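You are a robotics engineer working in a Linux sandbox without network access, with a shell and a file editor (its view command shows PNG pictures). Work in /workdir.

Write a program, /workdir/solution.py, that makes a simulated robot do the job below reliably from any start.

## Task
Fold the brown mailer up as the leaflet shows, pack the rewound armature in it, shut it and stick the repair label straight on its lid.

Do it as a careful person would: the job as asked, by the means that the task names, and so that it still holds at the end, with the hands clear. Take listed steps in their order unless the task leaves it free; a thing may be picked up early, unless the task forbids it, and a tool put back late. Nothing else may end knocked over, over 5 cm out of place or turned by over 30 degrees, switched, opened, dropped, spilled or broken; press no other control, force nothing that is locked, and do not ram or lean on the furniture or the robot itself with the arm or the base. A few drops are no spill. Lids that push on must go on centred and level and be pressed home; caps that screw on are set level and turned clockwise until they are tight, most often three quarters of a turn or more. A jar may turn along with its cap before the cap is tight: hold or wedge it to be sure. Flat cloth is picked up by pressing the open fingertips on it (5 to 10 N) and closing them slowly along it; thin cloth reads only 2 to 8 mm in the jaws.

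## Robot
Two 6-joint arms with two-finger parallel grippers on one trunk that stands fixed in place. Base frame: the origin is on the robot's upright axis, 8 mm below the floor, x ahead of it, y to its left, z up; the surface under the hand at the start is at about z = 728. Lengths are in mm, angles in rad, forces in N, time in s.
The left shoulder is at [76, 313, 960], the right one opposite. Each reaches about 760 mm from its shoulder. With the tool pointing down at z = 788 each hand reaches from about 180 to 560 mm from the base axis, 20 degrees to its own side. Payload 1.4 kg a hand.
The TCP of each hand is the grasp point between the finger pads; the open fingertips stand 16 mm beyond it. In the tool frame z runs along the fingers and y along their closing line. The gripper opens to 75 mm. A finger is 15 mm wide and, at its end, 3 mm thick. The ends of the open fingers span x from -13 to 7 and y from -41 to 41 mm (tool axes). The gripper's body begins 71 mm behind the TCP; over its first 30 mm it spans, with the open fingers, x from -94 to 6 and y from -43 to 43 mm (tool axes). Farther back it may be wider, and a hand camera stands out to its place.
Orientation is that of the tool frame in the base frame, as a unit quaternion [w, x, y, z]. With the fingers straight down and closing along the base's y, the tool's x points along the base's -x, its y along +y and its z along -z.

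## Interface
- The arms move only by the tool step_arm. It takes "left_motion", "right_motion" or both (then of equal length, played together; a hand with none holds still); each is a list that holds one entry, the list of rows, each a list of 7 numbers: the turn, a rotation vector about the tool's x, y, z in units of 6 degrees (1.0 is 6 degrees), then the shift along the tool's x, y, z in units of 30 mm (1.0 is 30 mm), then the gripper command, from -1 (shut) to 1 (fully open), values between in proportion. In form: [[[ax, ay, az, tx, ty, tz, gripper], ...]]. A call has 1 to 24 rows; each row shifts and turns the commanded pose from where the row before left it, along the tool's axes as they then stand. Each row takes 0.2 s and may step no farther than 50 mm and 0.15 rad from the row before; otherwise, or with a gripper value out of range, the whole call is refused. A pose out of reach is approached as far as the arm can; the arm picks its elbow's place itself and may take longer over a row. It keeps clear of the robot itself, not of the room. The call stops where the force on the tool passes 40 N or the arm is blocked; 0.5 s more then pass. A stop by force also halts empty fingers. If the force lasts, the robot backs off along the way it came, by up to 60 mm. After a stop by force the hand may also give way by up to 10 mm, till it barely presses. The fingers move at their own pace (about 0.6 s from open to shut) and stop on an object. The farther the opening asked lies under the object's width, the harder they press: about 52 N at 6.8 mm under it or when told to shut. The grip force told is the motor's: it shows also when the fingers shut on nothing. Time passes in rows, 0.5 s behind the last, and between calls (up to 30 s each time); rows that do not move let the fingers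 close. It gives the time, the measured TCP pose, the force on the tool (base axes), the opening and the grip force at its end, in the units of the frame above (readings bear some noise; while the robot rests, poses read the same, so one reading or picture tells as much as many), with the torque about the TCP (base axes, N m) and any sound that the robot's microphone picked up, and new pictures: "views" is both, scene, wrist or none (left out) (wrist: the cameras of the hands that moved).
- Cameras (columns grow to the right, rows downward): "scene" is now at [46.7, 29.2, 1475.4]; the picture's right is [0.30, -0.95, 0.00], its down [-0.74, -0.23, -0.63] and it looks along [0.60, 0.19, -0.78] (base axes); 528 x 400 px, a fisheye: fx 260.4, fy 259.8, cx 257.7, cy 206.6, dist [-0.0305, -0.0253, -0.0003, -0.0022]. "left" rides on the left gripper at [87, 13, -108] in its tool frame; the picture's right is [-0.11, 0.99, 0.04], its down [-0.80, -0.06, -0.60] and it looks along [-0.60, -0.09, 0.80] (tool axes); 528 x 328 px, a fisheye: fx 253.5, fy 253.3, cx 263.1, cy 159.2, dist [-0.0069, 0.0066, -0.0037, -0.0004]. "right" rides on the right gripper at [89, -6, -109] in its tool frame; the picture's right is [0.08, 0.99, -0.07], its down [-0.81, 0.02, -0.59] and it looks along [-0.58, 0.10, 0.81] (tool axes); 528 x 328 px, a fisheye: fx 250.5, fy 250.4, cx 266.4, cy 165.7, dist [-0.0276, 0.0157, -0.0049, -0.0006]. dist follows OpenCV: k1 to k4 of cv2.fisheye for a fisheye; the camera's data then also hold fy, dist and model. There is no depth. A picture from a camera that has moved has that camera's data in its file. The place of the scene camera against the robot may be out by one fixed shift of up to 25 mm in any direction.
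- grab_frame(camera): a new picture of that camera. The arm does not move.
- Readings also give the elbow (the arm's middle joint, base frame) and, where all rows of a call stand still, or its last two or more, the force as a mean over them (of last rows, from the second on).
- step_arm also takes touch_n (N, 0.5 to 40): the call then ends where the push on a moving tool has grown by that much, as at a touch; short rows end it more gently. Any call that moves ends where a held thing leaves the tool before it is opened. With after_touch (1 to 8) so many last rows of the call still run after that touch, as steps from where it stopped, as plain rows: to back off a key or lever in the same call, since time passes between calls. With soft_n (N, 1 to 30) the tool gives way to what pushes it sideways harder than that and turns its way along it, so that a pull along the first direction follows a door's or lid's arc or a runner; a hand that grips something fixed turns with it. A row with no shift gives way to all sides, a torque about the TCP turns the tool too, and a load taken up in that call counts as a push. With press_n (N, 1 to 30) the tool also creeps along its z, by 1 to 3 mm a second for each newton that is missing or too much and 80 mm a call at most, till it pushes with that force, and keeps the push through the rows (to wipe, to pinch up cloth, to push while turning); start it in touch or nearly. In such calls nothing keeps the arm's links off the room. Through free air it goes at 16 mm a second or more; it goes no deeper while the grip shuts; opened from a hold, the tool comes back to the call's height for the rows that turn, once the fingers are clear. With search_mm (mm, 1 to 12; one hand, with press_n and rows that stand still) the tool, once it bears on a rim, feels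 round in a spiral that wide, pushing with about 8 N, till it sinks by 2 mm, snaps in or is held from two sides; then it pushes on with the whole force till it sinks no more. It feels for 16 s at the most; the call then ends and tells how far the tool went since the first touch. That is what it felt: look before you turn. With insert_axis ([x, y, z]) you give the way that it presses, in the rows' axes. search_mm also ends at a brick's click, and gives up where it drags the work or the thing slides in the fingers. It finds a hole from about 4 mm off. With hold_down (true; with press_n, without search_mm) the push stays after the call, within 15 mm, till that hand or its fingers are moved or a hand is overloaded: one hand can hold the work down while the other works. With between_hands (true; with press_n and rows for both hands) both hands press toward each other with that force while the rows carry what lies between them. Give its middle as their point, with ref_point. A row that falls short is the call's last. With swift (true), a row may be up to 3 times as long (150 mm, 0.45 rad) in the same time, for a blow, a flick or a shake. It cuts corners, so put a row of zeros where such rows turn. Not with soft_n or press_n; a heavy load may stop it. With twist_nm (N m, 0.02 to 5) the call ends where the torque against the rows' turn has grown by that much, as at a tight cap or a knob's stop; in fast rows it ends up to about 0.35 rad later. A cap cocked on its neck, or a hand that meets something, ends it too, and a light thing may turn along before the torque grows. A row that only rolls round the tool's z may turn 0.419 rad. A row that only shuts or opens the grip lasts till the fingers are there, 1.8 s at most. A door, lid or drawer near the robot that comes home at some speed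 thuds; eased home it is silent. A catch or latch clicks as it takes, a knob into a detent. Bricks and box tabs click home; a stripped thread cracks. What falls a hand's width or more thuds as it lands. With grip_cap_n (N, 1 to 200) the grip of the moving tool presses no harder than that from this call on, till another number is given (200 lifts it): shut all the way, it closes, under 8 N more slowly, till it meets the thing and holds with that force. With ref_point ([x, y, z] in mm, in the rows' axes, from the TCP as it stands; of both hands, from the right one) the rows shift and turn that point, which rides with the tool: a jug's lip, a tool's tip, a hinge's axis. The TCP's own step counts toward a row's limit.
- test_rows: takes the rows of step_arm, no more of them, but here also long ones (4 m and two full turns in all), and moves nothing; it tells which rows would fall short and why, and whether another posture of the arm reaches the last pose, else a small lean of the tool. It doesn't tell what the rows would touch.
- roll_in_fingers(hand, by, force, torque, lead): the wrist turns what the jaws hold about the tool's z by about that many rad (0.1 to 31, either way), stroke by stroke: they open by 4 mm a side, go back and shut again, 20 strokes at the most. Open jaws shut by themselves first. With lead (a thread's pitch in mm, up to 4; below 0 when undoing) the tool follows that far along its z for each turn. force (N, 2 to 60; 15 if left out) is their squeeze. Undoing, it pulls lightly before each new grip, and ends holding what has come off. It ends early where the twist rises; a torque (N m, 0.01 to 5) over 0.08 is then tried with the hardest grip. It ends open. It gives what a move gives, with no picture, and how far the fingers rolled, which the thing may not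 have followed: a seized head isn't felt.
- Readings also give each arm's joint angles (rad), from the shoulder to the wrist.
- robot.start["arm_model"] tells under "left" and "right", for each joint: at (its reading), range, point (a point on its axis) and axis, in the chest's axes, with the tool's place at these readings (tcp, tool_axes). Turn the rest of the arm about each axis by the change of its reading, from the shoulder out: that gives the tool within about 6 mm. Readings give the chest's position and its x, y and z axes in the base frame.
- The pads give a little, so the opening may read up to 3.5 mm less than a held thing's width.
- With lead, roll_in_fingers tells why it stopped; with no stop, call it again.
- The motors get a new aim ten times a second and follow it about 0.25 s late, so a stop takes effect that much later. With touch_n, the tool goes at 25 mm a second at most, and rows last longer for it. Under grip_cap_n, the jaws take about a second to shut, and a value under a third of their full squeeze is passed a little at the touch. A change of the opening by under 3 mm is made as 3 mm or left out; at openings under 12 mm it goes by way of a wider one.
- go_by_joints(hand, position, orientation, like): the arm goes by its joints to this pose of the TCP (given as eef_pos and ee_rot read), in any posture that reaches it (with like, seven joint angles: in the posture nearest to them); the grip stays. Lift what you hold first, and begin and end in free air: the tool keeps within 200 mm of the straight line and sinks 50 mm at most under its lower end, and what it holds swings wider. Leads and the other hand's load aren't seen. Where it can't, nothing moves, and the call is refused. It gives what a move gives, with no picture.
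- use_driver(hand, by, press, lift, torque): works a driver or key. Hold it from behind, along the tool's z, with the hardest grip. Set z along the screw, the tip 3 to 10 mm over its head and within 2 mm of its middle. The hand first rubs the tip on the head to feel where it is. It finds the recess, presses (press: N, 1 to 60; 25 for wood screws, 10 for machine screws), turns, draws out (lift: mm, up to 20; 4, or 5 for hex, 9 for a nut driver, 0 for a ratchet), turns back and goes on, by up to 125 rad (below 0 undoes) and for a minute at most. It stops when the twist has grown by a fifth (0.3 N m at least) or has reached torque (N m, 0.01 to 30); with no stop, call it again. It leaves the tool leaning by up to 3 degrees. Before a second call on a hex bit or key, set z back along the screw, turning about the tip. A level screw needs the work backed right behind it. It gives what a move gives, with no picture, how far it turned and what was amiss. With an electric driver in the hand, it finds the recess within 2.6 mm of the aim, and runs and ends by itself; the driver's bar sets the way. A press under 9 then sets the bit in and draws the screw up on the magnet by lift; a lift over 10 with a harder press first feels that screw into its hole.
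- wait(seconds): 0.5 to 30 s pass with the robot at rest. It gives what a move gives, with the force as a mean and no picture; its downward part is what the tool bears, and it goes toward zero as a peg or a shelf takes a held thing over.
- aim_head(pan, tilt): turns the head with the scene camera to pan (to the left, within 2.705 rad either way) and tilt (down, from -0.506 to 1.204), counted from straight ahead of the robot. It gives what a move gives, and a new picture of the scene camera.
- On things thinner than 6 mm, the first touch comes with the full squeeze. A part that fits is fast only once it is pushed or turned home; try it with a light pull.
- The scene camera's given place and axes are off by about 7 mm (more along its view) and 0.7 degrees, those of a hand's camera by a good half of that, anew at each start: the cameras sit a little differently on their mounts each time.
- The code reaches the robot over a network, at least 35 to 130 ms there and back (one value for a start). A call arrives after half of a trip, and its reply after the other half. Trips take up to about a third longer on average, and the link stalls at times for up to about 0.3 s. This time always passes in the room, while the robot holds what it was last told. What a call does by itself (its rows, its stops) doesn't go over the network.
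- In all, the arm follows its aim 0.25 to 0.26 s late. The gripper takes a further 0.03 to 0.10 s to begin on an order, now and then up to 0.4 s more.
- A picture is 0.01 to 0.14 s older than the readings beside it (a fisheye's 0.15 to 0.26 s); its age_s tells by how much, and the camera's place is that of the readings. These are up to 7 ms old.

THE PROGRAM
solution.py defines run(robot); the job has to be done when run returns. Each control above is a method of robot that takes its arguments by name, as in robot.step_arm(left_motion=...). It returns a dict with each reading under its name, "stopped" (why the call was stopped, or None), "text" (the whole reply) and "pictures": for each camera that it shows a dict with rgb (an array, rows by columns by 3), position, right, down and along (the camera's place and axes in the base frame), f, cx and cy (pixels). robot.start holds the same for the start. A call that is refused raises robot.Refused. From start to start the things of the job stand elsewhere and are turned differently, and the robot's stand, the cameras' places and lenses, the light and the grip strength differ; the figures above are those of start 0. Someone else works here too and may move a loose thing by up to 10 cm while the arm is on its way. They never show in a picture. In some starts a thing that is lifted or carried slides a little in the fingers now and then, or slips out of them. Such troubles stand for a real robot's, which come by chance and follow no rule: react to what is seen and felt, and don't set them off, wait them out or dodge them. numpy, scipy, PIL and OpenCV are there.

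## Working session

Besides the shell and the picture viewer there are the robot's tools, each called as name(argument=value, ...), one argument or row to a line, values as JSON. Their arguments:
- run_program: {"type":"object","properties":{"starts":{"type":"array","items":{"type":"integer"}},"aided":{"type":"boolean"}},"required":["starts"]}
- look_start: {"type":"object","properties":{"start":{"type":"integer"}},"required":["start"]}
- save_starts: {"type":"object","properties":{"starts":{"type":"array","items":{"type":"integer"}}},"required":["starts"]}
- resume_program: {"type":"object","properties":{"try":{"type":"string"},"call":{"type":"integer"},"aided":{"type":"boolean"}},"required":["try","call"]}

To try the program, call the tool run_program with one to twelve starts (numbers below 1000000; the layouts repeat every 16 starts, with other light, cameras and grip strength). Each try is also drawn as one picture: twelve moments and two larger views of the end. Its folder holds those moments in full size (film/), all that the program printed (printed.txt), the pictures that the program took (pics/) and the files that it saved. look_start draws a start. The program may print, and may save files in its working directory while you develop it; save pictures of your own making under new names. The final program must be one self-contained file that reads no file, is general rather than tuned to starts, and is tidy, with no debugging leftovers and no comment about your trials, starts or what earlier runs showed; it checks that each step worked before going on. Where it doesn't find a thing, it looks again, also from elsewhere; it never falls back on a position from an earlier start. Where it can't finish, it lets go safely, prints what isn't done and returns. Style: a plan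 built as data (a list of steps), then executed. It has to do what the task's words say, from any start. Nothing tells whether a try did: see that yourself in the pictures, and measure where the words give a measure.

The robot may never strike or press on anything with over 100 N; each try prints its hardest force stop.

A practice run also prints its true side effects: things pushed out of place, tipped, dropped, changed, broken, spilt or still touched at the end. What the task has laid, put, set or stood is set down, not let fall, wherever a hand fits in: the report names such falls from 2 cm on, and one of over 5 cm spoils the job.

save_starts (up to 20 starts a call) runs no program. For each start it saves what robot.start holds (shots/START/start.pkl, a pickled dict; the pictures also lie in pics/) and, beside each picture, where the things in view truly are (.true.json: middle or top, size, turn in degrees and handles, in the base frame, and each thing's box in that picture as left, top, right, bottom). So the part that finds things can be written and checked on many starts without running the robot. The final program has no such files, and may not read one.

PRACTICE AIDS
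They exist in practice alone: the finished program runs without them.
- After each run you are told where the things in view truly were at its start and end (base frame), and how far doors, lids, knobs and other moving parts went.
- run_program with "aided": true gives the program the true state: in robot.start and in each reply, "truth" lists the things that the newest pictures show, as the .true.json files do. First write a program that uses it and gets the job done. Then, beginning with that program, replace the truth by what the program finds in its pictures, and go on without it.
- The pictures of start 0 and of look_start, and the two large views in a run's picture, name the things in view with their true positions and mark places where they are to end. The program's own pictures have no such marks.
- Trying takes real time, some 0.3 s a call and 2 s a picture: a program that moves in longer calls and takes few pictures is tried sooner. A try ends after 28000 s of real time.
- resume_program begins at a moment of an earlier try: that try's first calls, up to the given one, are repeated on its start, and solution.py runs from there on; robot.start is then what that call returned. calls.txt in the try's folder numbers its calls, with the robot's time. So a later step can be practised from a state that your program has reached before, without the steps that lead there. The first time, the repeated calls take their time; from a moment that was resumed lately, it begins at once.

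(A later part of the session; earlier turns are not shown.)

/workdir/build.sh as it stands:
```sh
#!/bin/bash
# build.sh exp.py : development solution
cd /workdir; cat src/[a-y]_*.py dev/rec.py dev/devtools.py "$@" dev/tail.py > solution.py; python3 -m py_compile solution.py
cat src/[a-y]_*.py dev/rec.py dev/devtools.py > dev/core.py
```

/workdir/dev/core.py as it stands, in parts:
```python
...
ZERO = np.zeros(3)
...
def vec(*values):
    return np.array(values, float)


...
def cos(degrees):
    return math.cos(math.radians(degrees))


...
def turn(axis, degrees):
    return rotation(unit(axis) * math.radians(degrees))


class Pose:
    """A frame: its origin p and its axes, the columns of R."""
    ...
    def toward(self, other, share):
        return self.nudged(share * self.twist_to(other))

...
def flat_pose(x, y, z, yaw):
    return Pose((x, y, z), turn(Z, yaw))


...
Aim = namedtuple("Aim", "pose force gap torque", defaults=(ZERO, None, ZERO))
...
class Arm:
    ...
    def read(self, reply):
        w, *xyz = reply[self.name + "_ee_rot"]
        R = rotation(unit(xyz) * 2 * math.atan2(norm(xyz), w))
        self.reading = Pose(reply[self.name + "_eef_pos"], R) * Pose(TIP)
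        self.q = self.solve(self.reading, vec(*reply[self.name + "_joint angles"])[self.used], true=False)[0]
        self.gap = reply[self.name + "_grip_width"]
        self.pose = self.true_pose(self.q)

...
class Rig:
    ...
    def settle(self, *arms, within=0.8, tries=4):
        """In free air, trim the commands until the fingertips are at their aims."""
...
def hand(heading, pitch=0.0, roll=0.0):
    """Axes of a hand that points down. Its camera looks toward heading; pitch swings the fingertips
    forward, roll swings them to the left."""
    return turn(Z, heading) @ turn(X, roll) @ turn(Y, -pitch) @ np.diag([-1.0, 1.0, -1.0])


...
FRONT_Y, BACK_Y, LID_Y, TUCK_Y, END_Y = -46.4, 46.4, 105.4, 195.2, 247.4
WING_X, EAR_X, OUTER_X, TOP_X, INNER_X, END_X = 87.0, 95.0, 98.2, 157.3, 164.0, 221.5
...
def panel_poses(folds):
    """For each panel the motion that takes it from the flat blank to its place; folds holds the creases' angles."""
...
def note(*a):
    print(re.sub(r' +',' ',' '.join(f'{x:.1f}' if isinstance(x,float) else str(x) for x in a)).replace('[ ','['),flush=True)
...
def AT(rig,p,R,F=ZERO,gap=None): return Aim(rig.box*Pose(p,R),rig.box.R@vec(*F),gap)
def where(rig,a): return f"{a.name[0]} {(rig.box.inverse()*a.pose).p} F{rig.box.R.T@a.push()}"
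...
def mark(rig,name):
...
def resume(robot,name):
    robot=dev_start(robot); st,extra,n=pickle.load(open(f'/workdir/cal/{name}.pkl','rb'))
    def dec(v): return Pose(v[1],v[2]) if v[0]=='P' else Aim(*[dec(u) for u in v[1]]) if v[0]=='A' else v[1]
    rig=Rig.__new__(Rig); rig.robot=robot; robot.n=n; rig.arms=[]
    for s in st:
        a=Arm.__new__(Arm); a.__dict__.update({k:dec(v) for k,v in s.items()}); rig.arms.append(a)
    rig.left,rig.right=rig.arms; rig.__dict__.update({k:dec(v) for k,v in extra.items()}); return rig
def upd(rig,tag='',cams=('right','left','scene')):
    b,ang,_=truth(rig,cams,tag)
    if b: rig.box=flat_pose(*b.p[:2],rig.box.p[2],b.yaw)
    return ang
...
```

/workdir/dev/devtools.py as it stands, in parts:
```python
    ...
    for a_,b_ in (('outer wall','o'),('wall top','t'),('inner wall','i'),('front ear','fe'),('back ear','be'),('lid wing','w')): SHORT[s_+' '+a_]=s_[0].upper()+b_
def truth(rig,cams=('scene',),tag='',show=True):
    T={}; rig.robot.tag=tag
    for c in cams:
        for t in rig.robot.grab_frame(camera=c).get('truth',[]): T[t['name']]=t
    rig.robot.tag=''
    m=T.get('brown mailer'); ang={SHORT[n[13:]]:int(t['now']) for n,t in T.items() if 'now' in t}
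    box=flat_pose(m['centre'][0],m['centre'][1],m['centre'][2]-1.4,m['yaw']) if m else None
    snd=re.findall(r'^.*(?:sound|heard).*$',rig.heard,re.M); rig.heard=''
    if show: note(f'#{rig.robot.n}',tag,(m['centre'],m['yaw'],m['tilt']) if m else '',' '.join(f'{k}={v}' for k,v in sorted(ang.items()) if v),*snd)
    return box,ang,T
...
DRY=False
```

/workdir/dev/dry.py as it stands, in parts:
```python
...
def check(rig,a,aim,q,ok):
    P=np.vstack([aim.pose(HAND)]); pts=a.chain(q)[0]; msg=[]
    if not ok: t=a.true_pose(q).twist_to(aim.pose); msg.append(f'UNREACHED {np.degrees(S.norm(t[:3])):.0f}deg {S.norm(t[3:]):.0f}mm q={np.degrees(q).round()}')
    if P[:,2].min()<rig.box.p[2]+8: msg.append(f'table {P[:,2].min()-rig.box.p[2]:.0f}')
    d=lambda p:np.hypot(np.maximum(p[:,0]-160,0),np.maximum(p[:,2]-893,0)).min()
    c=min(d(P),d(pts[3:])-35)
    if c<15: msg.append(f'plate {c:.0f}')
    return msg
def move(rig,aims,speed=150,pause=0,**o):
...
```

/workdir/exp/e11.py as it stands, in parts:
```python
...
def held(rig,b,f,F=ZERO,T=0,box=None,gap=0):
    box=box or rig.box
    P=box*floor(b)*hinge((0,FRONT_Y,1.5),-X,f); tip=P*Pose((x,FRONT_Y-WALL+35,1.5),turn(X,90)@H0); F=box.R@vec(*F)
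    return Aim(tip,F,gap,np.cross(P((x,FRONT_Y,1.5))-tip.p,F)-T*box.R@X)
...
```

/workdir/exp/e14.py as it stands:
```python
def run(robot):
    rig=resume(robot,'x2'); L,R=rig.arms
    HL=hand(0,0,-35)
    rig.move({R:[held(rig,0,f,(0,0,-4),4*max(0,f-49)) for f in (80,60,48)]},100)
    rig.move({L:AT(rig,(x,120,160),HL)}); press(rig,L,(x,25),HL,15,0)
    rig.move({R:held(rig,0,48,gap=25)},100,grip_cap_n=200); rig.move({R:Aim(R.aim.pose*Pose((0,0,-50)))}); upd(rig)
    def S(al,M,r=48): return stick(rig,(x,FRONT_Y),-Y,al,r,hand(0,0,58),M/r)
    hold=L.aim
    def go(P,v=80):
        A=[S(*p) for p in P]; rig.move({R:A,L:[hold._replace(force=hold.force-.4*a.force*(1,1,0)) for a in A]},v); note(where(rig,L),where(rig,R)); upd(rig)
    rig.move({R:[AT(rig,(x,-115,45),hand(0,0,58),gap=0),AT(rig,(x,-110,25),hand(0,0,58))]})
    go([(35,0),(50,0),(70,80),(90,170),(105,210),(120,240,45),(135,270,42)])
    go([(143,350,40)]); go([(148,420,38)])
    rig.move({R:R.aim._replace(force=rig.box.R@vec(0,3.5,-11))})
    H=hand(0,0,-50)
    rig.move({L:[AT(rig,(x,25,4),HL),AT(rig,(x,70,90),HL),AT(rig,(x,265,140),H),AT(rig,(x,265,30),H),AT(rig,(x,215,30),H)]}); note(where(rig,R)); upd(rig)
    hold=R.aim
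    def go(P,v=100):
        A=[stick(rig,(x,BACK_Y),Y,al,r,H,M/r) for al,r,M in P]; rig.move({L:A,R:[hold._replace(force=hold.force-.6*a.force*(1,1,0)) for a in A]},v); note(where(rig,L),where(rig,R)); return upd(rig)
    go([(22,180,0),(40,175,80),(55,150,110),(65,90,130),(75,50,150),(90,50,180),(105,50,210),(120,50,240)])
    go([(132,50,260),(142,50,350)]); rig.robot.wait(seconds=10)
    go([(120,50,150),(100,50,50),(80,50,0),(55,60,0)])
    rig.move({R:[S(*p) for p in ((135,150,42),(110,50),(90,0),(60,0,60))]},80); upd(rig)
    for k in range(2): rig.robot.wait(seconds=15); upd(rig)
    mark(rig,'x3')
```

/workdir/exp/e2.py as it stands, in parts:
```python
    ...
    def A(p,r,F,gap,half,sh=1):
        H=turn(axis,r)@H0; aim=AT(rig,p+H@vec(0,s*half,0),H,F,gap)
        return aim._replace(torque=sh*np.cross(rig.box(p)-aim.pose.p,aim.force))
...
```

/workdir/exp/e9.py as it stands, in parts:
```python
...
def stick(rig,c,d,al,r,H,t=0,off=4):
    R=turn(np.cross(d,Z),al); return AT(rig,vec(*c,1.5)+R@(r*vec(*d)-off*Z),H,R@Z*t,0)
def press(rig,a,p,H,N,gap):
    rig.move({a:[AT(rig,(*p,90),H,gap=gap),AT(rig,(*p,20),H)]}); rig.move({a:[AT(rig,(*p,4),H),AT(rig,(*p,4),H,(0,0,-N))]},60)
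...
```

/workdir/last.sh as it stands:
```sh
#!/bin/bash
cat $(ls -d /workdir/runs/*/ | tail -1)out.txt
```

```bash
cd /workdir && cat > exp/e15.py <<'EOF'
def side_hand(s,heading,pitch,roll):
    """box-frame orientation for work on side s; heading 0 = toward the lid, 90 = toward the middle"""
    return hand(90+s*heading,pitch,s*roll)
def hold_floor(rig,a,s,N=16):
    """a comes from side s"""
    H=side_hand(s,90,35,0)
    rig.move({a:[AT(rig,(s*190,-40,130),side_hand(s,60,25,0),gap=0),AT(rig,(s*100,-15,100),H)]}); press(rig,a,(s*15,-8),H,N,0)
def leave_floor(rig,a,s):
    H=side_hand(s,90,35,0)
    rig.move({a:[AT(rig,(s*15,-8,4),H),AT(rig,(s*20,-8,95),H),AT(rig,(s*190,-40,130),side_hand(s,60,25,0))]})
def ear(rig,a,s,e,wall,top=150,hold=5):
    """e=+1 back, -1 front"""
    H=side_hand(s,0,30,48) if e>0 else side_hand(s,90,35,0); z=14
    c=vec(s*EAR_X,e*(BACK_Y+z*cos(wall)),z); axis=-s*e*Z
    def S(al,M=0,r=31,dz=0):
        R=turn(axis,al); n=R@Y*e; return AT(rig,c+R@X*s*r+7*n+dz*Z,H,-n*M/r,0)
    if e>0: rig.move({a:[AT(rig,(s*175,0,70),H,gap=0),AT(rig,(s*170,68,25),H),AT(rig,(s*127,68,z),H)]})
    else: rig.move({a:[AT(rig,(s*135,-75,90),H,gap=0),AT(rig,(s*127,-70,z),H)]})
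    rig.move({a:[S(al,M) for al,M in ((-5,0),(10,50),(25,60),(45,30),(70,40),(95,55),(120,68),(135,75),(top,85))]},70); note(where(rig,a)); upd(rig)
    rig.robot.wait(seconds=hold)
    rig.move({a:[S(al,M) for al,M in ((130,40),(110,20),(90,0),(70,0))]+[AT(rig,(s*135,0,25),H),AT(rig,(s*160,-10,90),H)]},100); return upd(rig)
def run(robot):
    global x
    rig=resume(robot,'x3'); L,R=rig.arms; x=55
    rig.move({L:[AT(rig,(25,150,60),hand(0,0,-50)),Aim(Pose((330,300,900),hand(-20,0,-20)))]})
    a=held(rig,0,85,gap=30); top=a._replace(pose=a.pose*Pose((0,0,-55)))
    rig.move({R:[AT(rig,(x,-90,80),hand(0,0,30)),top]}); rig.settle(R); rig.move({R:a},80); upd(rig)
    rig.move({R:held(rig,0,85)},grip_cap_n=25); upd(rig)
    b0=rig.box; goal=flat_pose(375,-15,b0.p[2],-79)
    for k in range(3):
        rig.move({R:[held(rig,0,85,(0,0,-1),0,b0.toward(goal,s)) for s in (k/3+1/6,k/3+1/3)]},100); upd(rig)
    rig.move({R:R.aim._replace(gap=30,force=ZERO)},100,grip_cap_n=200)
    rig.move({R:[Aim(R.aim.pose*Pose((0,0,-60))),AT(rig,(150,-60,130),hand(70)),AT(rig,(190,-40,130),side_hand(1,60,25,0))]}); A=upd(rig)
    mark(rig,'x4')
    for s,a,h in ((-1,L,R),(1,R,L)):
        hold_floor(rig,h,-s)
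        ear(rig,a,s,-1,A.get('F',85)); ear(rig,a,s,1,A.get('B',80))
        if s<0: leave_floor(rig,h,-s)
    mark(rig,'x5')
EOF
./build.sh exp/e2.py exp/e9.py exp/e11.py exp/e15.py && python3 dev/dry.py
```

```text
run 700 right 1/3 (2, ['UNREACHED 10deg 1mm q=[  17.   58.   43.   86.   69. -116.]']) 
hold_floor 674 right 2/2 (0, ['UNREACHED 10deg 1mm q=[  17.   58.   43.   86.   69. -116.]']) (1, ['UNREACHED 27deg 1mm q=[  29.   55.   55.   86.   75. -116.]'])
press 641 right 2/2 (0, ['UNREACHED 19deg 1mm q=[  36.   51.   66.   86.   72. -116.]']) (1, ['UNREACHED 19deg 1mm q=[  36.   56.   74.   72.   72. -116.]'])
press 641 right 2/2 (0, ['UNREACHED 19deg 1mm q=[  36.   58.   75.   69.   72. -116.]']) (1, ['UNREACHED 19deg 1mm q=[  36.   58.   75.   69.   72. -116.]'])
ear 685 left 2/2 (0, ['plate 0']) (1, ['plate -28'])
ear 686 left 9/9 (0, ['plate -23']) (8, ['plate 0'])
ear 688 left 6/6 (0, ['plate 0']) (5, ['plate 0'])
ear 684 left 3/3 (0, ['UNREACHED 45deg 4mm q=[ 85.  13. 159. -22. 133. 116.]', 'plate -33']) (2, ['UNREACHED 31deg 3mm q=[ 70.  34. 162. -46. 132. 116.]', 'plate -35'])
ear 686 left 9/9 (0, ['UNREACHED 32deg 3mm q=[ 71.  34. 161. -45. 133. 116.]', 'plate -35']) (8, ['UNREACHED 27deg 2mm q=[ 69.  39. 146. -36. 138. 116.]', 'plate -30'])
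ear 688 left 6/6 (0, ['UNREACHED 29deg 2mm q=[ 71.  39. 147. -36. 138. 116.]', 'plate -35']) (5, ['UNREACHED 43deg 4mm q=[ 84.  11. 155. -17. 136. 116.]', 'plate -18'])
leave_floor 677 right 3/3 (0, ['UNREACHED 19deg 1mm q=[  36.   58.   75.   69.   72. -116.]']) (2, ['UNREACHED 10deg 1mm q=[  17.   58.   43.   86.   69. -116.]'])
hold_floor 674 left 1/2 (1, ['plate 0']) 
press 641 left 2/2 (0, ['plate 2']) (1, ['plate 2'])
press 641 left 2/2 (0, ['plate 2']) (1, ['plate 2'])
ear 685 right 2/2 (0, ['UNREACHED 33deg 2mm q=[  22.   55.   57.   86.   81. -116.]']) (1, ['UNREACHED 31deg 2mm q=[  23.   68.   51.   86.   81. -116.]'])
ear 686 right 9/9 (0, ['UNREACHED 30deg 1mm q=[  24.   69.   49.   86.   80. -116.]']) (8, ['UNREACHED 25deg 1mm q=[  30.   67.   53.   86.   76. -116.]'])
ear 688 right 6/6 (0, ['UNREACHED 25deg 1mm q=[  30.   68.   51.   86.   76. -116.]']) (5, ['UNREACHED 32deg 2mm q=[  25.   63.   42.   86.   76. -116.]'])
ear 684 right 3/3 (0, ['UNREACHED 37deg 17mm q=[  7.  79.  34.  86.  20. -74.]']) (2, ['UNREACHED 18deg 2mm q=[ 21.  81.  34.  63.  39. -31.]'])
ear 686 right 9/9 (0, ['UNREACHED 17deg 2mm q=[ 20.  81.  34.  66.  39. -33.]']) (8, ['UNREACHED 5deg 1mm q=[ 21.  82.  34.  82.  39. -45.]'])
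ear 688 right 6/6 (0, ['UNREACHED 6deg 1mm q=[ 20.  82.  34.  82.  39. -46.]']) (5, ['UNREACHED 19deg 2mm q=[ 12.  72.  34.  81.  41. -43.]'])
```

resume_program(
  try="035_start7",
  call=115,
  aided=true,
)

```text
start 7: the program ran to its end; ended at 245 s after 75 calls; force stops 0; side effects: post box is still touched; picture: runs/036_start7/film.png
truly, at the start (base frame, mm): brown mailer middle [335.0, 4.0, 724.0], turned -75.0 degrees; rewound armature middle [213.0, 337.0, 741.0], turned 52.0 degrees; brown mailer inside top [339.0, 5.0, 726.0], turned -75.0 degrees; repair label middle [413.0, -435.0, 798.0], turned -54.0 degrees; brown mailer left back ear middle [378.0, 134.0, 724.0], turned to 0.0 degrees (shut 90.0, open 0.0); brown mailer left outer wall middle [302.0, 128.0, 724.0], turned to -0.0 degrees (shut 90.0, open 0.0); brown mailer left wall top middle [294.0, 160.0, 724.0], turned to -0.0 degrees (shut 90.0, open 0.0); brown mailer left lid wing middle [453.0, 147.0, 724.0], turned to 0.0 degrees (shut 90.0, open 0.0); brown mailer left inner wall middle [286.0, 191.0, 724.0], turned to -0.0 degrees (shut 90.0, open 0.0); brown mailer back wall middle [408.0, 24.0, 724.0], turned to -0.0 degrees (shut 90.0, open 0.0); brown mailer right inner wall middle [383.0, -182.0, 724.0], turned to -0.0 degrees (shut 90.0, open 0.0); brown mailer left front ear middle [234.0, 97.0, 724.0], turned to -0.0 degrees (shut 90.0, open 0.0); brown mailer right wall top middle [375.0, -151.0, 724.0], turned to -0.0 degrees (shut 90.0, open 0.0); brown mailer lid middle [480.0, 42.0, 724.0], turned to -0.0 degrees (shut 90.0, open 0.0); brown mailer right outer wall middle [367.0, -119.0, 724.0], turned to -0.0 degrees (shut 90.0, open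 0.0); brown mailer right front ear middle [292.0, -126.0, 724.0], turned to -0.0 degrees (shut 90.0, open 0.0)
truly, at the end (base frame, mm): brown mailer middle [402.0, -17.0, 724.0], turned -80.0 degrees; rewound armature middle [213.0, 337.0, 741.0], turned 52.0 degrees; brown mailer inside top [406.0, -16.0, 726.0], turned -80.0 degrees; repair label middle [413.0, -435.0, 798.0], turned -54.0 degrees; brown mailer front wall middle [355.0, -25.0, 754.0], turned to 87.1 degrees (shut 90.0, open 0.0); brown mailer back wall middle [460.0, -7.0, 752.0], turned to 65.6 degrees (shut 90.0, open 0.0); brown mailer left back ear middle [425.0, 83.0, 758.0], turned to 89.8 degrees (shut 90.0, open 0.0); brown mailer right front ear middle [375.0, -139.0, 752.0], turned to 0.9 degrees (shut 90.0, open 0.0); brown mailer left front ear middle [336.0, 88.0, 752.0], turned to 1.6 degrees (shut 90.0, open 0.0); brown mailer right wall top middle [430.0, -176.0, 725.0], turned to 1.0 degrees (shut 90.0, open 0.0); brown mailer right inner wall middle [436.0, -207.0, 725.0], turned to -0.0 degrees (shut 90.0, open 0.0); brown mailer left outer wall middle [380.0, 109.0, 725.0], turned to 0.3 degrees (shut 90.0, open 0.0); brown mailer right outer wall middle [424.0, -143.0, 725.0], turned to 0.0 degrees (shut 90.0, open 0.0); brown mailer right back ear middle [458.0, -105.0, 758.0], turned to 86.8 degrees (shut 90.0, open 0.0); brown mailer right lid wing middle [509.0, -108.0, 819.0], turned to 0.2 degrees (shut 90.0, open 0.0); brown mailer lid middle [491.0, -2.0, 819.0], turned to -0.1 degrees (shut 90.0, open 0.0)
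truly, parts that move: brown mailer left back ear turns from 90 (shut) to 0 (open) degrees: 0 at the start, -3.6 to 153.5 on the way, 89.8 at the end; brown mailer left outer wall turns from 90 (shut) to 0 (open) degrees: -0 at the start, -0 to 0.6 on the way, 0.3 at the end; brown mailer left wall top turns from 90 (shut) to 0 (open) degrees: -0 at the start, -0.6 to 0.8 on the way, 0.8 at the end; brown mailer left lid wing turns from 90 (shut) to 0 (open) degrees: 0 at the start, 0 to 0 on the way, 0 at the end; brown mailer left inner wall turns from 90 (shut) to 0 (open) degrees: -0 at the start, -0.3 to -0 on the way, -0.1 at the end; brown mailer back wall turns from 90 (shut) to 0 (open) degrees: -0 at the start, -0 to 137.1 on the way, 65.6 at the end; brown mailer right inner wall turns from 90 (shut) to 0 (open) degrees: -0 at the start, -0 to -0 on the way, -0 at the end; brown mailer left front ear turns from 90 (shut) to 0 (open) degrees: -0 at the start, -21.9 to 15.7 on the way, 1.6 at the end
```

```bash
cd /workdir && ./last.sh
```

```text
#122 ([349.0, -38.0, 724.0], -14.0, 0) B=78 F=87 Lfe=-9 Rbe=-1 Rfe=-9 tuck=1
#126 ([350.0, -39.0, 725.0], -14.0, 0) B=78 F=85 Lbe=-1 Lfe=-9 Rbe=-1 tuck=1
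#130 ([360.0, -32.0, 724.0], -36.0, 0) B=76 F=84 Lbe=-1 Lfe=-9 Rbe=-1 tuck=1
#134 ([372.0, -26.0, 725.0], -58.0, 0) B=75 F=84 Lbe=-1 Lfe=-9 Rbe=-1 Rfe=-9 tuck=1
#138 ([380.0, -19.0, 725.0], -80.0, 0) B=75 F=84 Lbe=-1 Lfe=-9 Rbe=-1 Rfe=-9 tuck=1
#143 ([380.0, -19.0, 724.0], -80.0, 0) F=84 Rbe=-1 Rfe=-9 tuck=1
MARK x4 143
l [-105.4 -47.5 7.9] F[10.3 0.3 -13.1]
#151 ([385.0, -20.0, 724.0], -82.0, 0) B=75 F=100 Lbe=-1 Lfe=15 Rbe=-1 Rfe=-9
#156 ([392.0, -19.0, 724.0], -87.0, 0) B=75 F=87 Lbe=-1 Lfe=1 Rbe=-1 Rfe=-9
l [-70. 38.5 22.4] F[2.5 1.9 -2. ]
#161 ([392.0, -20.0, 724.0], -87.0, 0) B=64 F=87 Lbe=153 Lfe=1 Rbe=-1 Rfe=-9
#166 ([392.0, -20.0, 724.0], -87.0, 0) B=64 F=87 Lbe=89 Lfe=1 Rbe=-1 Rfe=-9
r [73. -51.8 10.3] F[-1. 0.7 -0.8]
#175 ([395.0, -18.0, 724.0], -85.0, 0) B=64 F=100 Lbe=89 Lfe=1 Rbe=-1 Rfe=4 Rt=1
#180 ([402.0, -17.0, 724.0], -80.0, 0) B=64 F=87 Lbe=89 Lfe=1 Rbe=-1 Rt=1
r [71.1 37.3 22.7] F[-2.2 1.9 -1.8]
#185 ([402.0, -17.0, 724.0], -80.0, 0) B=65 F=87 Lbe=89 Lfe=1 Rbe=148 Rt=1
#190 ([402.0, -17.0, 724.0], -80.0, 0) B=65 F=87 Lbe=89 Lfe=1 Rbe=86 Rt=1
MARK x5 190
```

```bash
cd /workdir
python3 - <<'EOF'
s=open('exp/e14.py').read()
a=s.index("    go([(132,50,260)"); 
s=s[:a]+'''    go([(130,48,250),(137,46,270)])
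    def down(al,V,k): return stick(rig,(x,BACK_Y),Y,al,44,H)._replace(force=rig.box.R@vec(0,-k*V,-V))
    rig.move({L:down(136,6,.42)})
    rig.move({R:[S(*p) for p in ((135,150,38),(110,50,30),(90,0,25),(40,0,25),(15,0,90))]},80); note(where(rig,L)); upd(rig)
    for p in ((142,9,.33),(147,12,.28),(150,14,.25)):
        rig.move({L:down(*p)},60); note(where(rig,L)); upd(rig)
    rig.robot.wait(seconds=10); upd(rig)
    rig.move({L:[stick(rig,(x,BACK_Y),Y,al,r,H,M/r) for al,r,M in ((135,44,150),(110,48,50),(90,50,0),(55,60,0))]},80); upd(rig)
    mark(rig,'x3'); turn_box(rig)
'''
s=s.replace("    go([(143,350,40)]); go([(148,420,38)])","    go([(143,350,40),(148,420,38)])")
open('exp/e14.py','w').write(s)
s=open('exp/e15.py').read()
s=s.replace("def run(robot):","def turn_box(rig):").replace("rig=resume(robot,'x3'); ","").replace("side_hand(s,0,30,48) if e>0 else side_hand(s,90,35,0)","side_hand(s,0,30 if e>0 else 20,48)")
s=s.replace("""    for k in range(3):
        rig.move({R:[held(rig,0,85,(0,0,-1),0,b0.toward(goal,s)) for s in (k/3+1/6,k/3+1/3)]},100); upd(rig)""","""    rig.move({R:[held(rig,0,85,(0,0,-1),0,b0.toward(goal,s)) for s in np.linspace(0,1,6)]},100); rig.box=goal; upd(rig)""")
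open('exp/e15.py','w').write(s)
EOF
sed -i 's/c=min(d(P),d(pts\[3:\])-35)/c=min(d(P[P[:,2]>845]) if (P[:,2]>845).any() else 99,d(pts[3:])-35)/' dev/dry.py
./build.sh exp/e2.py exp/e9.py exp/e11.py exp/e15.py exp/e14.py && python3 dev/dry.py
```

```text
ear 685 left 2/2 (0, ['plate 0']) (1, ['plate 1'])
ear 686 left 1/9 (0, ['plate 13']) 
ear 688 left 1/6 (5, ['plate 12']) 
ear 684 left 1/3 (0, ['plate 14']) 
ear 688 left 1/6 (5, ['plate 7']) 
```

resume_program(
  try="032_start7",
  call=63,
  aided=true,
)

```text
start 7: the program ran to its end; ended at 151 s after 81 calls; force stops 0; side effects: post box is still touched; picture: runs/037_start7/film.png
truly, at the start (base frame, mm): brown mailer middle [335.0, 4.0, 724.0], turned -75.0 degrees; rewound armature middle [213.0, 337.0, 741.0], turned 52.0 degrees; brown mailer inside top [339.0, 5.0, 726.0], turned -75.0 degrees; repair label middle [413.0, -435.0, 798.0], turned -54.0 degrees; brown mailer left back ear middle [378.0, 134.0, 724.0], turned to 0.0 degrees (shut 90.0, open 0.0); brown mailer left outer wall middle [302.0, 128.0, 724.0], turned to -0.0 degrees (shut 90.0, open 0.0); brown mailer left wall top middle [294.0, 160.0, 724.0], turned to -0.0 degrees (shut 90.0, open 0.0); brown mailer left lid wing middle [453.0, 147.0, 724.0], turned to 0.0 degrees (shut 90.0, open 0.0); brown mailer left inner wall middle [286.0, 191.0, 724.0], turned to -0.0 degrees (shut 90.0, open 0.0); brown mailer back wall middle [408.0, 24.0, 724.0], turned to -0.0 degrees (shut 90.0, open 0.0); brown mailer right inner wall middle [383.0, -182.0, 724.0], turned to -0.0 degrees (shut 90.0, open 0.0); brown mailer left front ear middle [234.0, 97.0, 724.0], turned to -0.0 degrees (shut 90.0, open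 0.0); brown mailer right wall top middle [375.0, -151.0, 724.0], turned to -0.0 degrees (shut 90.0, open 0.0); brown mailer lid middle [480.0, 42.0, 724.0], turned to -0.0 degrees (shut 90.0, open 0.0); brown mailer right outer wall middle [367.0, -119.0, 724.0], turned to -0.0 degrees (shut 90.0, open 0.0); brown mailer right front ear middle [292.0, -126.0, 724.0], turned to -0.0 degrees (shut 90.0, open 0.0)
truly, at the end (base frame, mm): brown mailer middle [374.0, -20.0, 724.0], turned -79.0 degrees; rewound armature middle [213.0, 337.0, 741.0], turned 52.0 degrees; brown mailer inside top [378.0, -19.0, 726.0], turned -79.0 degrees; repair label middle [413.0, -435.0, 798.0], turned -54.0 degrees; brown mailer front wall middle [326.0, -29.0, 754.0], turned to 84.8 degrees (shut 90.0, open 0.0); brown mailer back wall middle [427.0, -10.0, 753.0], turned to 76.1 degrees (shut 90.0, open 0.0); brown mailer left front ear middle [302.0, 83.0, 752.0], turned to -7.0 degrees (shut 90.0, open 0.0); brown mailer right front ear middle [345.0, -143.0, 752.0], turned to -7.0 degrees (shut 90.0, open 0.0); brown mailer right outer wall middle [398.0, -146.0, 725.0], turned to 0.7 degrees (shut 90.0, open 0.0); brown mailer right back ear middle [450.0, -123.0, 751.0], turned to -6.1 degrees (shut 90.0, open 0.0); brown mailer lid middle [444.0, -7.0, 825.0], turned to 0.1 degrees (shut 90.0, open 0.0); brown mailer left wall top middle [344.0, 138.0, 725.0], turned to -0.2 degrees (shut 90.0, open 0.0); brown mailer left outer wall middle [350.0, 106.0, 725.0], turned to 0.9 degrees (shut 90.0, open 0.0); brown mailer left inner wall middle [338.0, 169.0, 726.0], turned to -0.3 degrees (shut 90.0, open 0.0); brown mailer right wall top middle [404.0, -178.0, 725.0],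 turned to -0.0 degrees (shut 90.0, open 0.0); brown mailer right lid wing middle [464.0, -113.0, 825.0], turned to 0.2 degrees (shut 90.0, open 0.0)
truly, parts that move: brown mailer left back ear turns from 90 (shut) to 0 (open) degrees: 0 at the start, -17.8 to 0.1 on the way, -6.1 at the end; brown mailer left outer wall turns from 90 (shut) to 0 (open) degrees: -0 at the start, -0 to 0.9 on the way, 0.9 at the end; brown mailer left wall top turns from 90 (shut) to 0 (open) degrees: -0 at the start, -0.6 to -0 on the way, -0.2 at the end; brown mailer left lid wing turns from 90 (shut) to 0 (open) degrees: 0 at the start, 0 to 0 on the way, 0 at the end; brown mailer left inner wall turns from 90 (shut) to 0 (open) degrees: -0 at the start, -0.3 to -0 on the way, -0.3 at the end; brown mailer back wall turns from 90 (shut) to 0 (open) degrees: -0 at the start, -0 to 144.2 on the way, 76.1 at the end; brown mailer right inner wall turns from 90 (shut) to 0 (open) degrees: -0 at the start, -0 to -0 on the way, -0 at the end; brown mailer left front ear turns from 90 (shut) to 0 (open) degrees: -0 at the start, -20.2 to -0 on the way, -7 at the end
```

```bash
cd /workdir && ./last.sh
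```

```text
#72 ([348.0, -52.0, 724.0], -14.0, 0) B=21 F=47
l [19.9 26.1 -0.2] F[0.2 -2.3 -15.1] r [26. -17.1 32.7] F[0. 3.7 -4. ]
#77 ([348.0, -52.0, 724.0], -14.0, 0) B=21 F=134
l [19.9 26. -0.2] F[0.2 -2.8 -15.1] r [26.4 -14.8 29. ] F[-0.3 7.8 -10.6]
#81 ([348.0, -52.0, 724.0], -14.0, 0) B=21 F=139 Lfe=-9 Rfe=-9
r [26.7 -15.1 25.9] F[-0.4 4. -11.5]
#86 ([348.0, -52.0, 724.0], -14.0, 0) B=21 F=142 Lfe=-13 Rfe=-13
l [27.9 19. 52.3] F[-0. -3.8 -3.3] r [26.8 -13.8 24.5] F[-0.2 4.8 -10.9]
#90 ([348.0, -53.0, 724.0], -14.0, 0) B=117 F=145 Lfe=-19 Rfe=-19 lid=1 tuck=1
l [27. 8.3 39.7] F[0.1 -2.9 -4.7] r [26.5 -12.7 24.4] F[-0.3 4.3 -10.6]
#94 ([348.0, -53.0, 724.0], -14.0, 0) B=134 F=145 Lfe=-20 lid=1 tuck=1
l [26.8 14.6 33.7] F[-0.6 -0.9 -5. ]
#99 ([348.0, -53.0, 724.0], -14.0, 0) B=135 F=86 Lbe=-1 Lfe=-7 Rbe=-1 Rfe=-7 lid=1 tuck=1
l [26.6 14. 29.8] F[0.2 -3.8 -9. ]
#103 ([348.0, -53.0, 724.0], -14.0, 0) B=137 F=86 Lbe=-3 Lfe=-7 Rbe=-3 Rfe=-7 lid=1 tuck=1
l [26. 12.7 27.7] F[0.1 -4.6 -12.3]
#107 ([348.0, -53.0, 724.0], -14.0, 0) B=140 F=86 Lbe=-7 Lfe=-7 Rbe=-7 Rfe=-7 lid=1 tuck=1
l [25.9 11.6 26.5] F[-0. -4.8 -14.4]
#111 ([348.0, -53.0, 724.0], -14.0, 0) B=142 F=86 Lbe=-12 Lfe=-7 Rbe=-12 Rfe=-7 lid=1 tuck=1
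#115 ([348.0, -53.0, 724.0], -14.0, 0) B=144 F=86 Lbe=-17 Lfe=-7 Rbe=-17 Rfe=-7 lid=1 tuck=1
#119 ([340.0, -63.0, 724.0], -15.0, 0) B=85 F=86 Lbe=-6 Lfe=-7 Rbe=-6 Rfe=-7 tuck=1
MARK x3 119
#126 ([340.0, -63.0, 724.0], -15.0, 0) B=85 F=86 Lfe=-7 Rbe=-6 Rfe=-7 tuck=1
#130 ([340.0, -64.0, 725.0], -16.0, 0) B=84 F=85 Lbe=-6 Lfe=-7 Rbe=-6 tuck=1
#134 ([375.0, -20.0, 725.0], -79.0, 0) B=81 F=84 Lbe=-6 Lfe=-7 Rbe=-6 tuck=1
#140 ([375.0, -20.0, 724.0], -79.0, 0) F=84 Rbe=-6 Rfe=-7 tuck=1
MARK x4 140
STOPPED None ["left hand out of reach, approached as far as the arm can: row 8 (row 8: the arm would meet the robot's body; short by 4.0 mm and 0.017 rad)"]
CRASH Trouble('an arm was stopped on its way') [('run', 734), ('turn_box', 703), ('ear', 685), ('move', 273)]
```

```bash
cd /workdir && python3 - <<'EOF'
s=open('exp/e15.py').read()
s=s.replace("H=side_hand(s,90,35,0)","H=side_hand(s,90,35,-10)").replace("(s*15,-8)","(s*15,0)").replace("(s*15,-8,4)","(s*15,0,4)")
s=s.replace("x=55","x=75").replace("flat_pose(375,-15,b0.p[2],-79)","flat_pose(395,10,b0.p[2],-82)")
s=s.replace("side_hand(s,0,30 if e>0 else 20,48)","side_hand(s,0,25,48) if e>0 else side_hand(s,0,15,48)")
s=s.replace("AT(rig,(s*135,-75,90),H,gap=0),AT(rig,(s*127,-70,z),H)","AT(rig,(s*165,-50,80),H,gap=0),AT(rig,(s*165,-68,22),H),AT(rig,(s*127,-66,z),H)")
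open('exp/e15.py','w').write(s)
EOF
cat > exp/e16.py <<'EOF'
def on_inner(s,o,phi,r,y,off):
    P=panel_poses({('outer',s):o,('top',s):phi/2,('inner',s):phi/2})['inner',s]
    return P((s*(INNER_X+r),y,-off)),P.R
def side_lift(rig,a,s,top,f=6):
    H=side_hand(s,0,0,15); y=-5
    def tip(p,F=ZERO): return AT(rig,vec(*p)+s*3*X,H,F,0)
    e=vec(s*(END_X+3),y,0); d=s*X
    rig.move({a:[tip(e+10*d+90*Z),tip(e+10*d+12*Z)]})
    rig.move({a:[tip(e+10*d),tip(e+10*d,-3*Z),tip(e,-3*Z-3*d),tip(e-2*d,-3*Z-f*d)]},50); note(where(rig,a))
    def edge(al):
        p,R=on_inner(s,al,0,58.5,y,0); k=np.interp(al,(0,25,50),(1,1,.4))
        return tip(p-np.interp(al,(0,25,60),(0,0,10))*Z,R@(-k*f*d+1.*Z))
    rig.move({a:[edge(al) for al in np.linspace(0,top,10)]},80); note(where(rig,a)); return upd(rig)
def side_drop(rig,a,s,top):
    H=side_hand(s,0,0,15)
    rig.move({a:[AT(rig,on_inner(s,al,0,r,-5,3)[0],H) for al,r in ((top*.8,60),(top*.65,66),(top*.5,85))]},100); return upd(rig)
def roll_aim(rig,s,o,phi,r,roll,gap,F):
    p,R=on_inner(s,o,phi,r,-5,np.interp(phi,(0,90),(3,0))); H=side_hand(s,0,np.interp(o,(30,80),(5,25)),roll)
    if gap is None: gap=(100.5-s*p[0])/cos(roll)
    out=H[:,1]*np.sign(H[0,1]*s); F=R@Z*F
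    if phi>100: F=F*(0,0,1)
    return AT(rig,p+out*gap/2,H,F,gap)
def side_roll(rig,a,s):
    for P in ([(50,0,47,28,0,.5),(65,3,45,38,10,.7),(80,6,45,41,45,.8),(90,12,45,41,60,2),(90,35,45,41,60,3)],[(90,60,45,41,None,1.5)],[(90,90,43,30,None,1.5)],[(90,112,42,22,None,2),(90,135,42,15,None,2)],[(90,155,42,8,None,2)],[(90,180,42,0,None,0)]):
        rig.move({a:[roll_aim(rig,s,*p) for p in P]},70); note(where(rig,a),a.gap); upd(rig)
    rig.move({a:a.aim._replace(gap=0)},grip_cap_n=20); note(where(rig,a),a.gap); upd(rig)
def run(robot):
    rig=resume(robot,'x3'); L,R=rig.arms
    turn_box(rig)
    side_lift(rig,R,1,35); side_drop(rig,R,1,35); side_lift(rig,R,1,40); mark(rig,'x6')
    side_roll(rig,R,1)
    rig.move({R:R.aim._replace(gap=30)},grip_cap_n=200); upd(rig)
EOF
./build.sh exp/e2.py exp/e9.py exp/e11.py exp/e15.py exp/e16.py && python3 dev/dry.py
```

```text
ear 685 left 1/3 (0, ['plate 11']) 
```

resume_program(
  try="037_start7",
  call=119,
  aided=true,
)

```text
start 7: the program ran to its end; ended at 246 s after 116 calls; force stops 0; side effects: post box is still touched; picture: runs/038_start7/film.png
truly, at the start (base frame, mm): brown mailer middle [335.0, 4.0, 724.0], turned -75.0 degrees; rewound armature middle [213.0, 337.0, 741.0], turned 52.0 degrees; brown mailer inside top [339.0, 5.0, 726.0], turned -75.0 degrees; repair label middle [413.0, -435.0, 798.0], turned -54.0 degrees; brown mailer left back ear middle [378.0, 134.0, 724.0], turned to 0.0 degrees (shut 90.0, open 0.0); brown mailer left outer wall middle [302.0, 128.0, 724.0], turned to -0.0 degrees (shut 90.0, open 0.0); brown mailer left wall top middle [294.0, 160.0, 724.0], turned to -0.0 degrees (shut 90.0, open 0.0); brown mailer left lid wing middle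 [453.0, 147.0, 724.0], turned to 0.0 degrees (shut 90.0, open 0.0); brown mailer left inner wall middle [286.0, 191.0, 724.0], turned to -0.0 degrees (shut 90.0, open 0.0); brown mailer back wall middle [408.0, 24.0, 724.0], turned to -0.0 degrees (shut 90.0, open 0.0); brown mailer right inner wall middle [383.0, -182.0, 724.0], turned to -0.0 degrees (shut 90.0, open 0.0); brown mailer left front ear middle [234.0, 97.0, 724.0], turned to -0.0 degrees (shut 90.0, open 0.0); brown mailer right wall top middle [375.0, -151.0, 724.0], turned to -0.0 degrees (shut 90.0, open 0.0); brown mailer lid middle [480.0, 42.0, 724.0], turned to -0.0 degrees (shut 90.0, open 0.0); brown mailer right outer wall middle [367.0, -119.0, 724.0], turned to -0.0 degrees (shut 90.0, open 0.0); brown mailer right front ear middle [292.0, -126.0, 724.0], turned to -0.0 degrees (shut 90.0, open 0.0)
truly, at the end (base frame, mm): brown mailer middle [399.0, 6.0, 724.0], turned -83.0 degrees; rewound armature middle [213.0, 337.0, 741.0], turned 52.0 degrees; brown mailer inside top [403.0, 7.0, 726.0], turned -83.0 degrees; brown mailer right front ear middle [378.0, -92.0, 756.0], turned to 88.3 degrees (shut 90.0, open 0.0); brown mailer right back ear middle [446.0, -86.0, 757.0], turned to 84.2 degrees (shut 90.0, open 0.0); brown mailer right outer wall middle [414.0, -121.0, 725.0], turned to 0.2 degrees (shut 90.0, open 0.0); brown mailer front wall middle [347.0, 0.0, 753.0], turned to 78.5 degrees (shut 90.0, open 0.0); brown mailer back wall middle [454.0, 13.0, 753.0], turned to 72.7 degrees (shut 90.0, open 0.0); brown mailer right wall top middle [418.0, -153.0, 725.0], turned to -0.2 degrees (shut 90.0, open 0.0); brown mailer left front ear middle [356.0, 94.0, 756.0], turned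 to 97.0 degrees (shut 90.0, open 0.0); brown mailer left back ear middle [423.0, 107.0, 757.0], turned to 85.5 degrees (shut 90.0, open 0.0); brown mailer right inner wall middle [422.0, -185.0, 725.0], turned to -0.1 degrees (shut 90.0, open 0.0); brown mailer left outer wall middle [384.0, 134.0, 725.0], turned to 0.2 degrees (shut 90.0, open 0.0); brown mailer right lid wing middle [488.0, -92.0, 824.0], turned to 0.5 degrees (shut 90.0, open 0.0); brown mailer lid middle [476.0, 16.0, 824.0], turned to 0.4 degrees (shut 90.0, open 0.0); brown mailer left wall top middle [380.0, 166.0, 725.0], turned to -0.2 degrees (shut 90.0, open 0.0)
truly, parts that move: brown mailer left back ear turns from 90 (shut) to 0 (open) degrees: 0 at the start, -17.8 to 146.4 on the way, 85.5 at the end; brown mailer left outer wall turns from 90 (shut) to 0 (open) degrees: -0 at the start, -0 to 0.6 on the way, 0.2 at the end; brown mailer left wall top turns from 90 (shut) to 0 (open) degrees: -0 at the start, -0.6 to -0 on the way, -0.2 at the end; brown mailer left lid wing turns from 90 (shut) to 0 (open) degrees: 0 at the start, 0 to 0.9 on the way, 0.9 at the end; brown mailer left inner wall turns from 90 (shut) to 0 (open) degrees: -0 at the start, -0.3 to -0 on the way, -0.3 at the end; brown mailer back wall turns from 90 (shut) to 0 (open) degrees: -0 at the start, -0 to 144.2 on the way, 72.7 at the end; brown mailer right inner wall turns from 90 (shut) to 0 (open) degrees: -0 at the start, -0.2 to -0 on the way, -0.1 at the end; brown mailer left front ear turns from 90 (shut) to 0 (open) degrees: -0 at the start, -20.2 to 165.3 on the way, 97 at the end
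```

```bash
cd /workdir && ./last.sh
```

```text
#126 ([340.0, -63.0, 724.0], -15.0, 0) B=85 F=86 Lbe=-6 Lfe=-7 Rbe=-6 Rfe=-7 tuck=1
#130 ([340.0, -64.0, 725.0], -16.0, 0) B=84 F=85 Lbe=-6 Lfe=-7 Rbe=-6 tuck=1
#134 ([397.0, 6.0, 725.0], -83.0, 0) B=82 F=84 Lbe=-6 Lfe=-7 Rbe=-6 tuck=1
#140 ([397.0, 6.0, 724.0], -83.0, 0) B=82 F=84 Rbe=-6 Rfe=-4 tuck=1
MARK x4 140
l [-70.6 -35.4 13.5] F[2.4 -0.9 -1.8]
#148 ([397.0, 6.0, 724.0], -83.0, 0) B=82 F=78 Lbe=-6 Lfe=165 Rbe=-6 Rfe=-4
#153 ([397.0, 6.0, 724.0], -83.0, 0) B=82 F=78 Lbe=-6 Lfe=97 Rbe=-6 Rfe=-4
l [-79.4 36.5 15. ] F[6.7 3.2 -3.9]
#158 ([398.0, 6.0, 724.0], -83.0, 0) B=71 F=78 Lbe=146 Lfe=97 Rbe=-6 Rfe=-4
#163 ([398.0, 6.0, 724.0], -83.0, 0) B=71 F=78 Lbe=85 Lfe=97 Rbe=-6 Rfe=-4
r [68.3 -35.8 12.8] F[-0.5 -1. 0.2]
#172 ([399.0, 6.0, 724.0], -83.0, 0) B=71 F=78 Lbe=85 Lfe=97 Rbe=-6 Rfe=171
#177 ([399.0, 6.0, 724.0], -83.0, 0) B=71 F=78 Lbe=85 Lfe=97 Rbe=-6 Rfe=100
r [79.3 34.8 14.9] F[-3.9 2.2 -2.2]
#182 ([399.0, 6.0, 724.0], -83.0, 0) B=72 F=78 Lbe=85 Lfe=97 Rbe=144 Rfe=100
#187 ([399.0, 6.0, 724.0], -83.0, 0) B=72 F=78 Lbe=85 Lfe=97 Rbe=84 Rfe=100
MARK x5 187
r [222.8 -5. -1.2] F[-5.4 0. -3.1]
r [184.8 -5.2 67.3] F[0.5 0. 1.6]
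#193 ([399.0, 7.0, 724.0], -83.0, 0) B=72 F=78 Lbe=85 Lfe=97 Rbe=84 Rfe=100
#197 ([399.0, 7.0, 724.0], -83.0, 0) B=72 F=78 Lbe=85 Lfe=97 Rbe=84 Rfe=100
r [223.9 -3.5 -1.4] F[-5.5 -0.1 -3.1]
r [180.4 -5.6 73.4] F[0.6 0.3 1.8]
#203 ([399.0, 7.0, 724.0], -83.0, 0) B=72 F=78 Lbe=85 Lfe=97 Rbe=84 Rfe=100
MARK x6 203
r [90. -12.6 81.4] F[-0.6 0.3 -0.7] 60.0
#207 ([399.0, 7.0, 724.0], -83.0, 0) B=72 F=78 Lbe=85 Lfe=97 Rbe=84 Rfe=100
r [78. -10.3 65.5] F[0. -0.1 -0.1] 57.0
#211 ([399.0, 6.0, 724.0], -83.0, 0) B=72 F=78 Lbe=85 Lfe=97 Rbe=84 Rfe=100
r [78.7 -8.5 47.4] F[-0.5 0.4 -1.6] 57.0
#215 ([399.0, 6.0, 724.0], -83.0, 0) B=72 F=78 Lbe=85 Lfe=97 Rbe=84 Rfe=100
r [84.4 -9. 24.3] F[-0. 0. -0.8] 41.0
#219 ([399.0, 6.0, 724.0], -83.0, 0) B=72 F=78 Lbe=85 Lfe=97 Rbe=84 Rfe=100
r [88. -6.5 20.8] F[0.1 0.4 -1.3] 28.1
#223 ([399.0, 6.0, 724.0], -83.0, 0) B=72 F=78 Lbe=85 Lfe=97 Rbe=84 Rfe=100
r [97.3 -3.6 18.9] F[0.2 0.1 -0.6] 11.0
#227 ([399.0, 6.0, 724.0], -83.0, 0) B=72 F=78 Lbe=85 Lfe=97 Rbe=84 Rfe=92
r [95.8 -3.2 19.3] F[0.2 0.1 -0.7] 2.3
#231 ([399.0, 6.0, 724.0], -83.0, 0) B=72 F=78 Lbe=85 Lfe=97 Rbe=84 Rfe=88
#235 ([399.0, 6.0, 724.0], -83.0, 0) B=72 F=78 Lbe=85 Lfe=97 Rbe=84 Rfe=88
```

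```bash
cd /workdir && python3 - <<'EOF'
s=open('exp/e16.py').read()
a=s.index("def side_lift"); b=s.index("def roll_aim")
s=s[:a]+'''def side_lift(rig,a,s,top=60,f=7):
    H=side_hand(s,0,0,10); y=-5; g=24; out=H[:,1]*np.sign(H[0,1]*s)
    def tip(p,F=ZERO): return AT(rig,vec(*p)-out*g/2,H,F,g)
    e=vec(s*END_X,y,0); d=s*X
    rig.move({a:[tip(e+12*d+90*Z),tip(e+12*d+12*Z)]})
    rig.move({a:[tip(e+12*d),tip(e+12*d,-3*Z),tip(e,-3*Z-3*d),tip(e-2*d,-3*Z-f*d)]},50); note(where(rig,a))
    def edge(al):
        p,R=on_inner(s,al,0,55.5,y,0); k=np.interp(al,(0,25,50),(1,1,.3))
        return tip(p-np.interp(al,(0,25,60),(0,0,10))*Z,R@(-k*f*d+1.*Z))
    for P in ((0,5,10),(15,20),(25,30),(37,45,52,60)):
        rig.move({a:[edge(al) for al in P]},80); note(where(rig,a)); upd(rig)
    rig.move({a:[tip(on_inner(s,al,0,r,y,3)[0]) for al,r in ((48,58),(36,62),(25,70),(15,85))]},100); return upd(rig).get('Ro',0)
'''+s[b:]
a=s.index("def run")
s=s[:a]+'''def run(robot):
    rig=resume(robot,'x5'); L,R=rig.arms
    for k in range(3):
        o=side_lift(rig,R,1)
        if o>12 or DRY: break
    else: return
    mark(rig,'x6')
    rig.move({R:[roll_aim(rig,1,o-8,0,r,30,0,0) for r in (85,47)]},100)
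    side_roll(rig,R,1)
    rig.move({R:R.aim._replace(gap=30)},grip_cap_n=200); upd(rig)
'''
s=s.replace("([(50,0,47,28,0,.5)","([(35,0,47,30,0,.3),(50,0,47,33,0,.5)")
open('exp/e16.py','w').write(s)
s=open('dev/devtools.py').read()
s=s.replace("""    if show: note(f'#{rig.robot.n}',tag,(m['centre'],m['yaw'],m['tilt']) if m else '',' '.join(f'{k}={v}' for k,v in sorted(ang.items()) if v),*snd)""",
"""    if m: ang['box']=tuple(int(v) for v in (*m['centre'],m['yaw'],m['tilt']))
    if show:
        new={k:v for k,v in sorted(ang.items()) if np.abs(np.subtract(v,_SEEN.get(k,0))).max()>1}; _SEEN.update(new)
        note(f'#{rig.robot.n}',tag,' '.join(f'{k}={v}' for k,v in new.items()),*snd)
    _ALL.update(ang); ang=dict(_ALL)""").replace("def truth(","_SEEN={}; _ALL={}\ndef truth(")
open('dev/devtools.py','w').write(s)
EOF
./build.sh exp/e2.py exp/e9.py exp/e11.py exp/e15.py exp/e16.py && python3 dev/dry.py
```

```text
(no output)
```

resume_program(
  try="038_start7",
  call=187,
  aided=true,
)

```text
start 7: the program ran to its end; ended at 251 s after 66 calls; force stops 0; side effects: post box is still touched; picture: runs/039_start7/film.png
truly, at the start (base frame, mm): brown mailer middle [335.0, 4.0, 724.0], turned -75.0 degrees; rewound armature middle [213.0, 337.0, 741.0], turned 52.0 degrees; brown mailer inside top [339.0, 5.0, 726.0], turned -75.0 degrees; repair label middle [413.0, -435.0, 798.0], turned -54.0 degrees; brown mailer left back ear middle [378.0, 134.0, 724.0], turned to 0.0 degrees (shut 90.0, open 0.0); brown mailer left outer wall middle [302.0, 128.0, 724.0], turned to -0.0 degrees (shut 90.0, open 0.0); brown mailer left wall top middle [294.0, 160.0, 724.0], turned to -0.0 degrees (shut 90.0, open 0.0); brown mailer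 left lid wing middle [453.0, 147.0, 724.0], turned to 0.0 degrees (shut 90.0, open 0.0); brown mailer left inner wall middle [286.0, 191.0, 724.0], turned to -0.0 degrees (shut 90.0, open 0.0); brown mailer back wall middle [408.0, 24.0, 724.0], turned to -0.0 degrees (shut 90.0, open 0.0); brown mailer right inner wall middle [383.0, -182.0, 724.0], turned to -0.0 degrees (shut 90.0, open 0.0); brown mailer left front ear middle [234.0, 97.0, 724.0], turned to -0.0 degrees (shut 90.0, open 0.0); brown mailer right wall top middle [375.0, -151.0, 724.0], turned to -0.0 degrees (shut 90.0, open 0.0); brown mailer lid middle [480.0, 42.0, 724.0], turned to -0.0 degrees (shut 90.0, open 0.0); brown mailer right outer wall middle [367.0, -119.0, 724.0], turned to -0.0 degrees (shut 90.0, open 0.0); brown mailer right front ear middle [292.0, -126.0, 724.0], turned to -0.0 degrees (shut 90.0, open 0.0)
truly, at the end (base frame, mm): brown mailer middle [399.0, 6.0, 724.0], turned -83.0 degrees; rewound armature middle [213.0, 337.0, 741.0], turned 52.0 degrees; brown mailer inside top [403.0, 7.0, 726.0], turned -83.0 degrees; repair label middle [413.0, -435.0, 798.0], turned -54.0 degrees; brown mailer right inner wall middle [421.0, -180.0, 753.0], turned to 6.3 degrees (shut 90.0, open 0.0); brown mailer front wall middle [347.0, 0.0, 753.0], turned to 78.3 degrees (shut 90.0, open 0.0); brown mailer back wall middle [454.0, 13.0, 753.0], turned to 72.7 degrees (shut 90.0, open 0.0); brown mailer left front ear middle [356.0, 94.0, 756.0], turned to 97.0 degrees (shut 90.0, open 0.0); brown mailer left back ear middle [423.0, 106.0, 757.0], turned to 85.5 degrees (shut 90.0, open 0.0); brown mailer right wall top middle [418.0, -152.0, 739.0], turned to 9.0 degrees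 (shut 90.0, open 0.0); brown mailer left outer wall middle [384.0, 134.0, 725.0], turned to 0.2 degrees (shut 90.0, open 0.0); brown mailer lid middle [476.0, 16.0, 824.0], turned to 0.4 degrees (shut 90.0, open 0.0); brown mailer right outer wall middle [414.0, -120.0, 731.0], turned to 12.4 degrees (shut 90.0, open 0.0); brown mailer right front ear middle [377.0, -88.0, 756.0], turned to 100.7 degrees (shut 90.0, open 0.0); brown mailer right back ear middle [446.0, -86.0, 757.0], turned to 84.2 degrees (shut 90.0, open 0.0); brown mailer left lid wing middle [462.0, 123.0, 824.0], turned to 0.9 degrees (shut 90.0, open 0.0)
truly, parts that move: brown mailer left back ear turns from 90 (shut) to 0 (open) degrees: 0 at the start, -6.1 to 146.4 on the way, 85.5 at the end; brown mailer left outer wall turns from 90 (shut) to 0 (open) degrees: -0 at the start, -0 to 0.2 on the way, 0.2 at the end; brown mailer left wall top turns from 90 (shut) to 0 (open) degrees: -0 at the start, -0.2 to -0 on the way, -0.2 at the end; brown mailer left lid wing turns from 90 (shut) to 0 (open) degrees: 0 at the start, 0 to 0.9 on the way, 0.9 at the end; brown mailer left inner wall turns from 90 (shut) to 0 (open) degrees: -0 at the start, -0.3 to -0 on the way, -0.3 at the end; brown mailer back wall turns from 90 (shut) to 0 (open) degrees: -0 at the start, -0 to 85.2 on the way, 72.7 at the end; brown mailer right inner wall turns from 90 (shut) to 0 (open) degrees: -0 at the start, -0 to 19.5 on the way, 6.3 at the end; brown mailer left front ear turns from 90 (shut) to 0 (open) degrees: -0 at the start, -7 to 165.3 on the way, 97 at the end
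```

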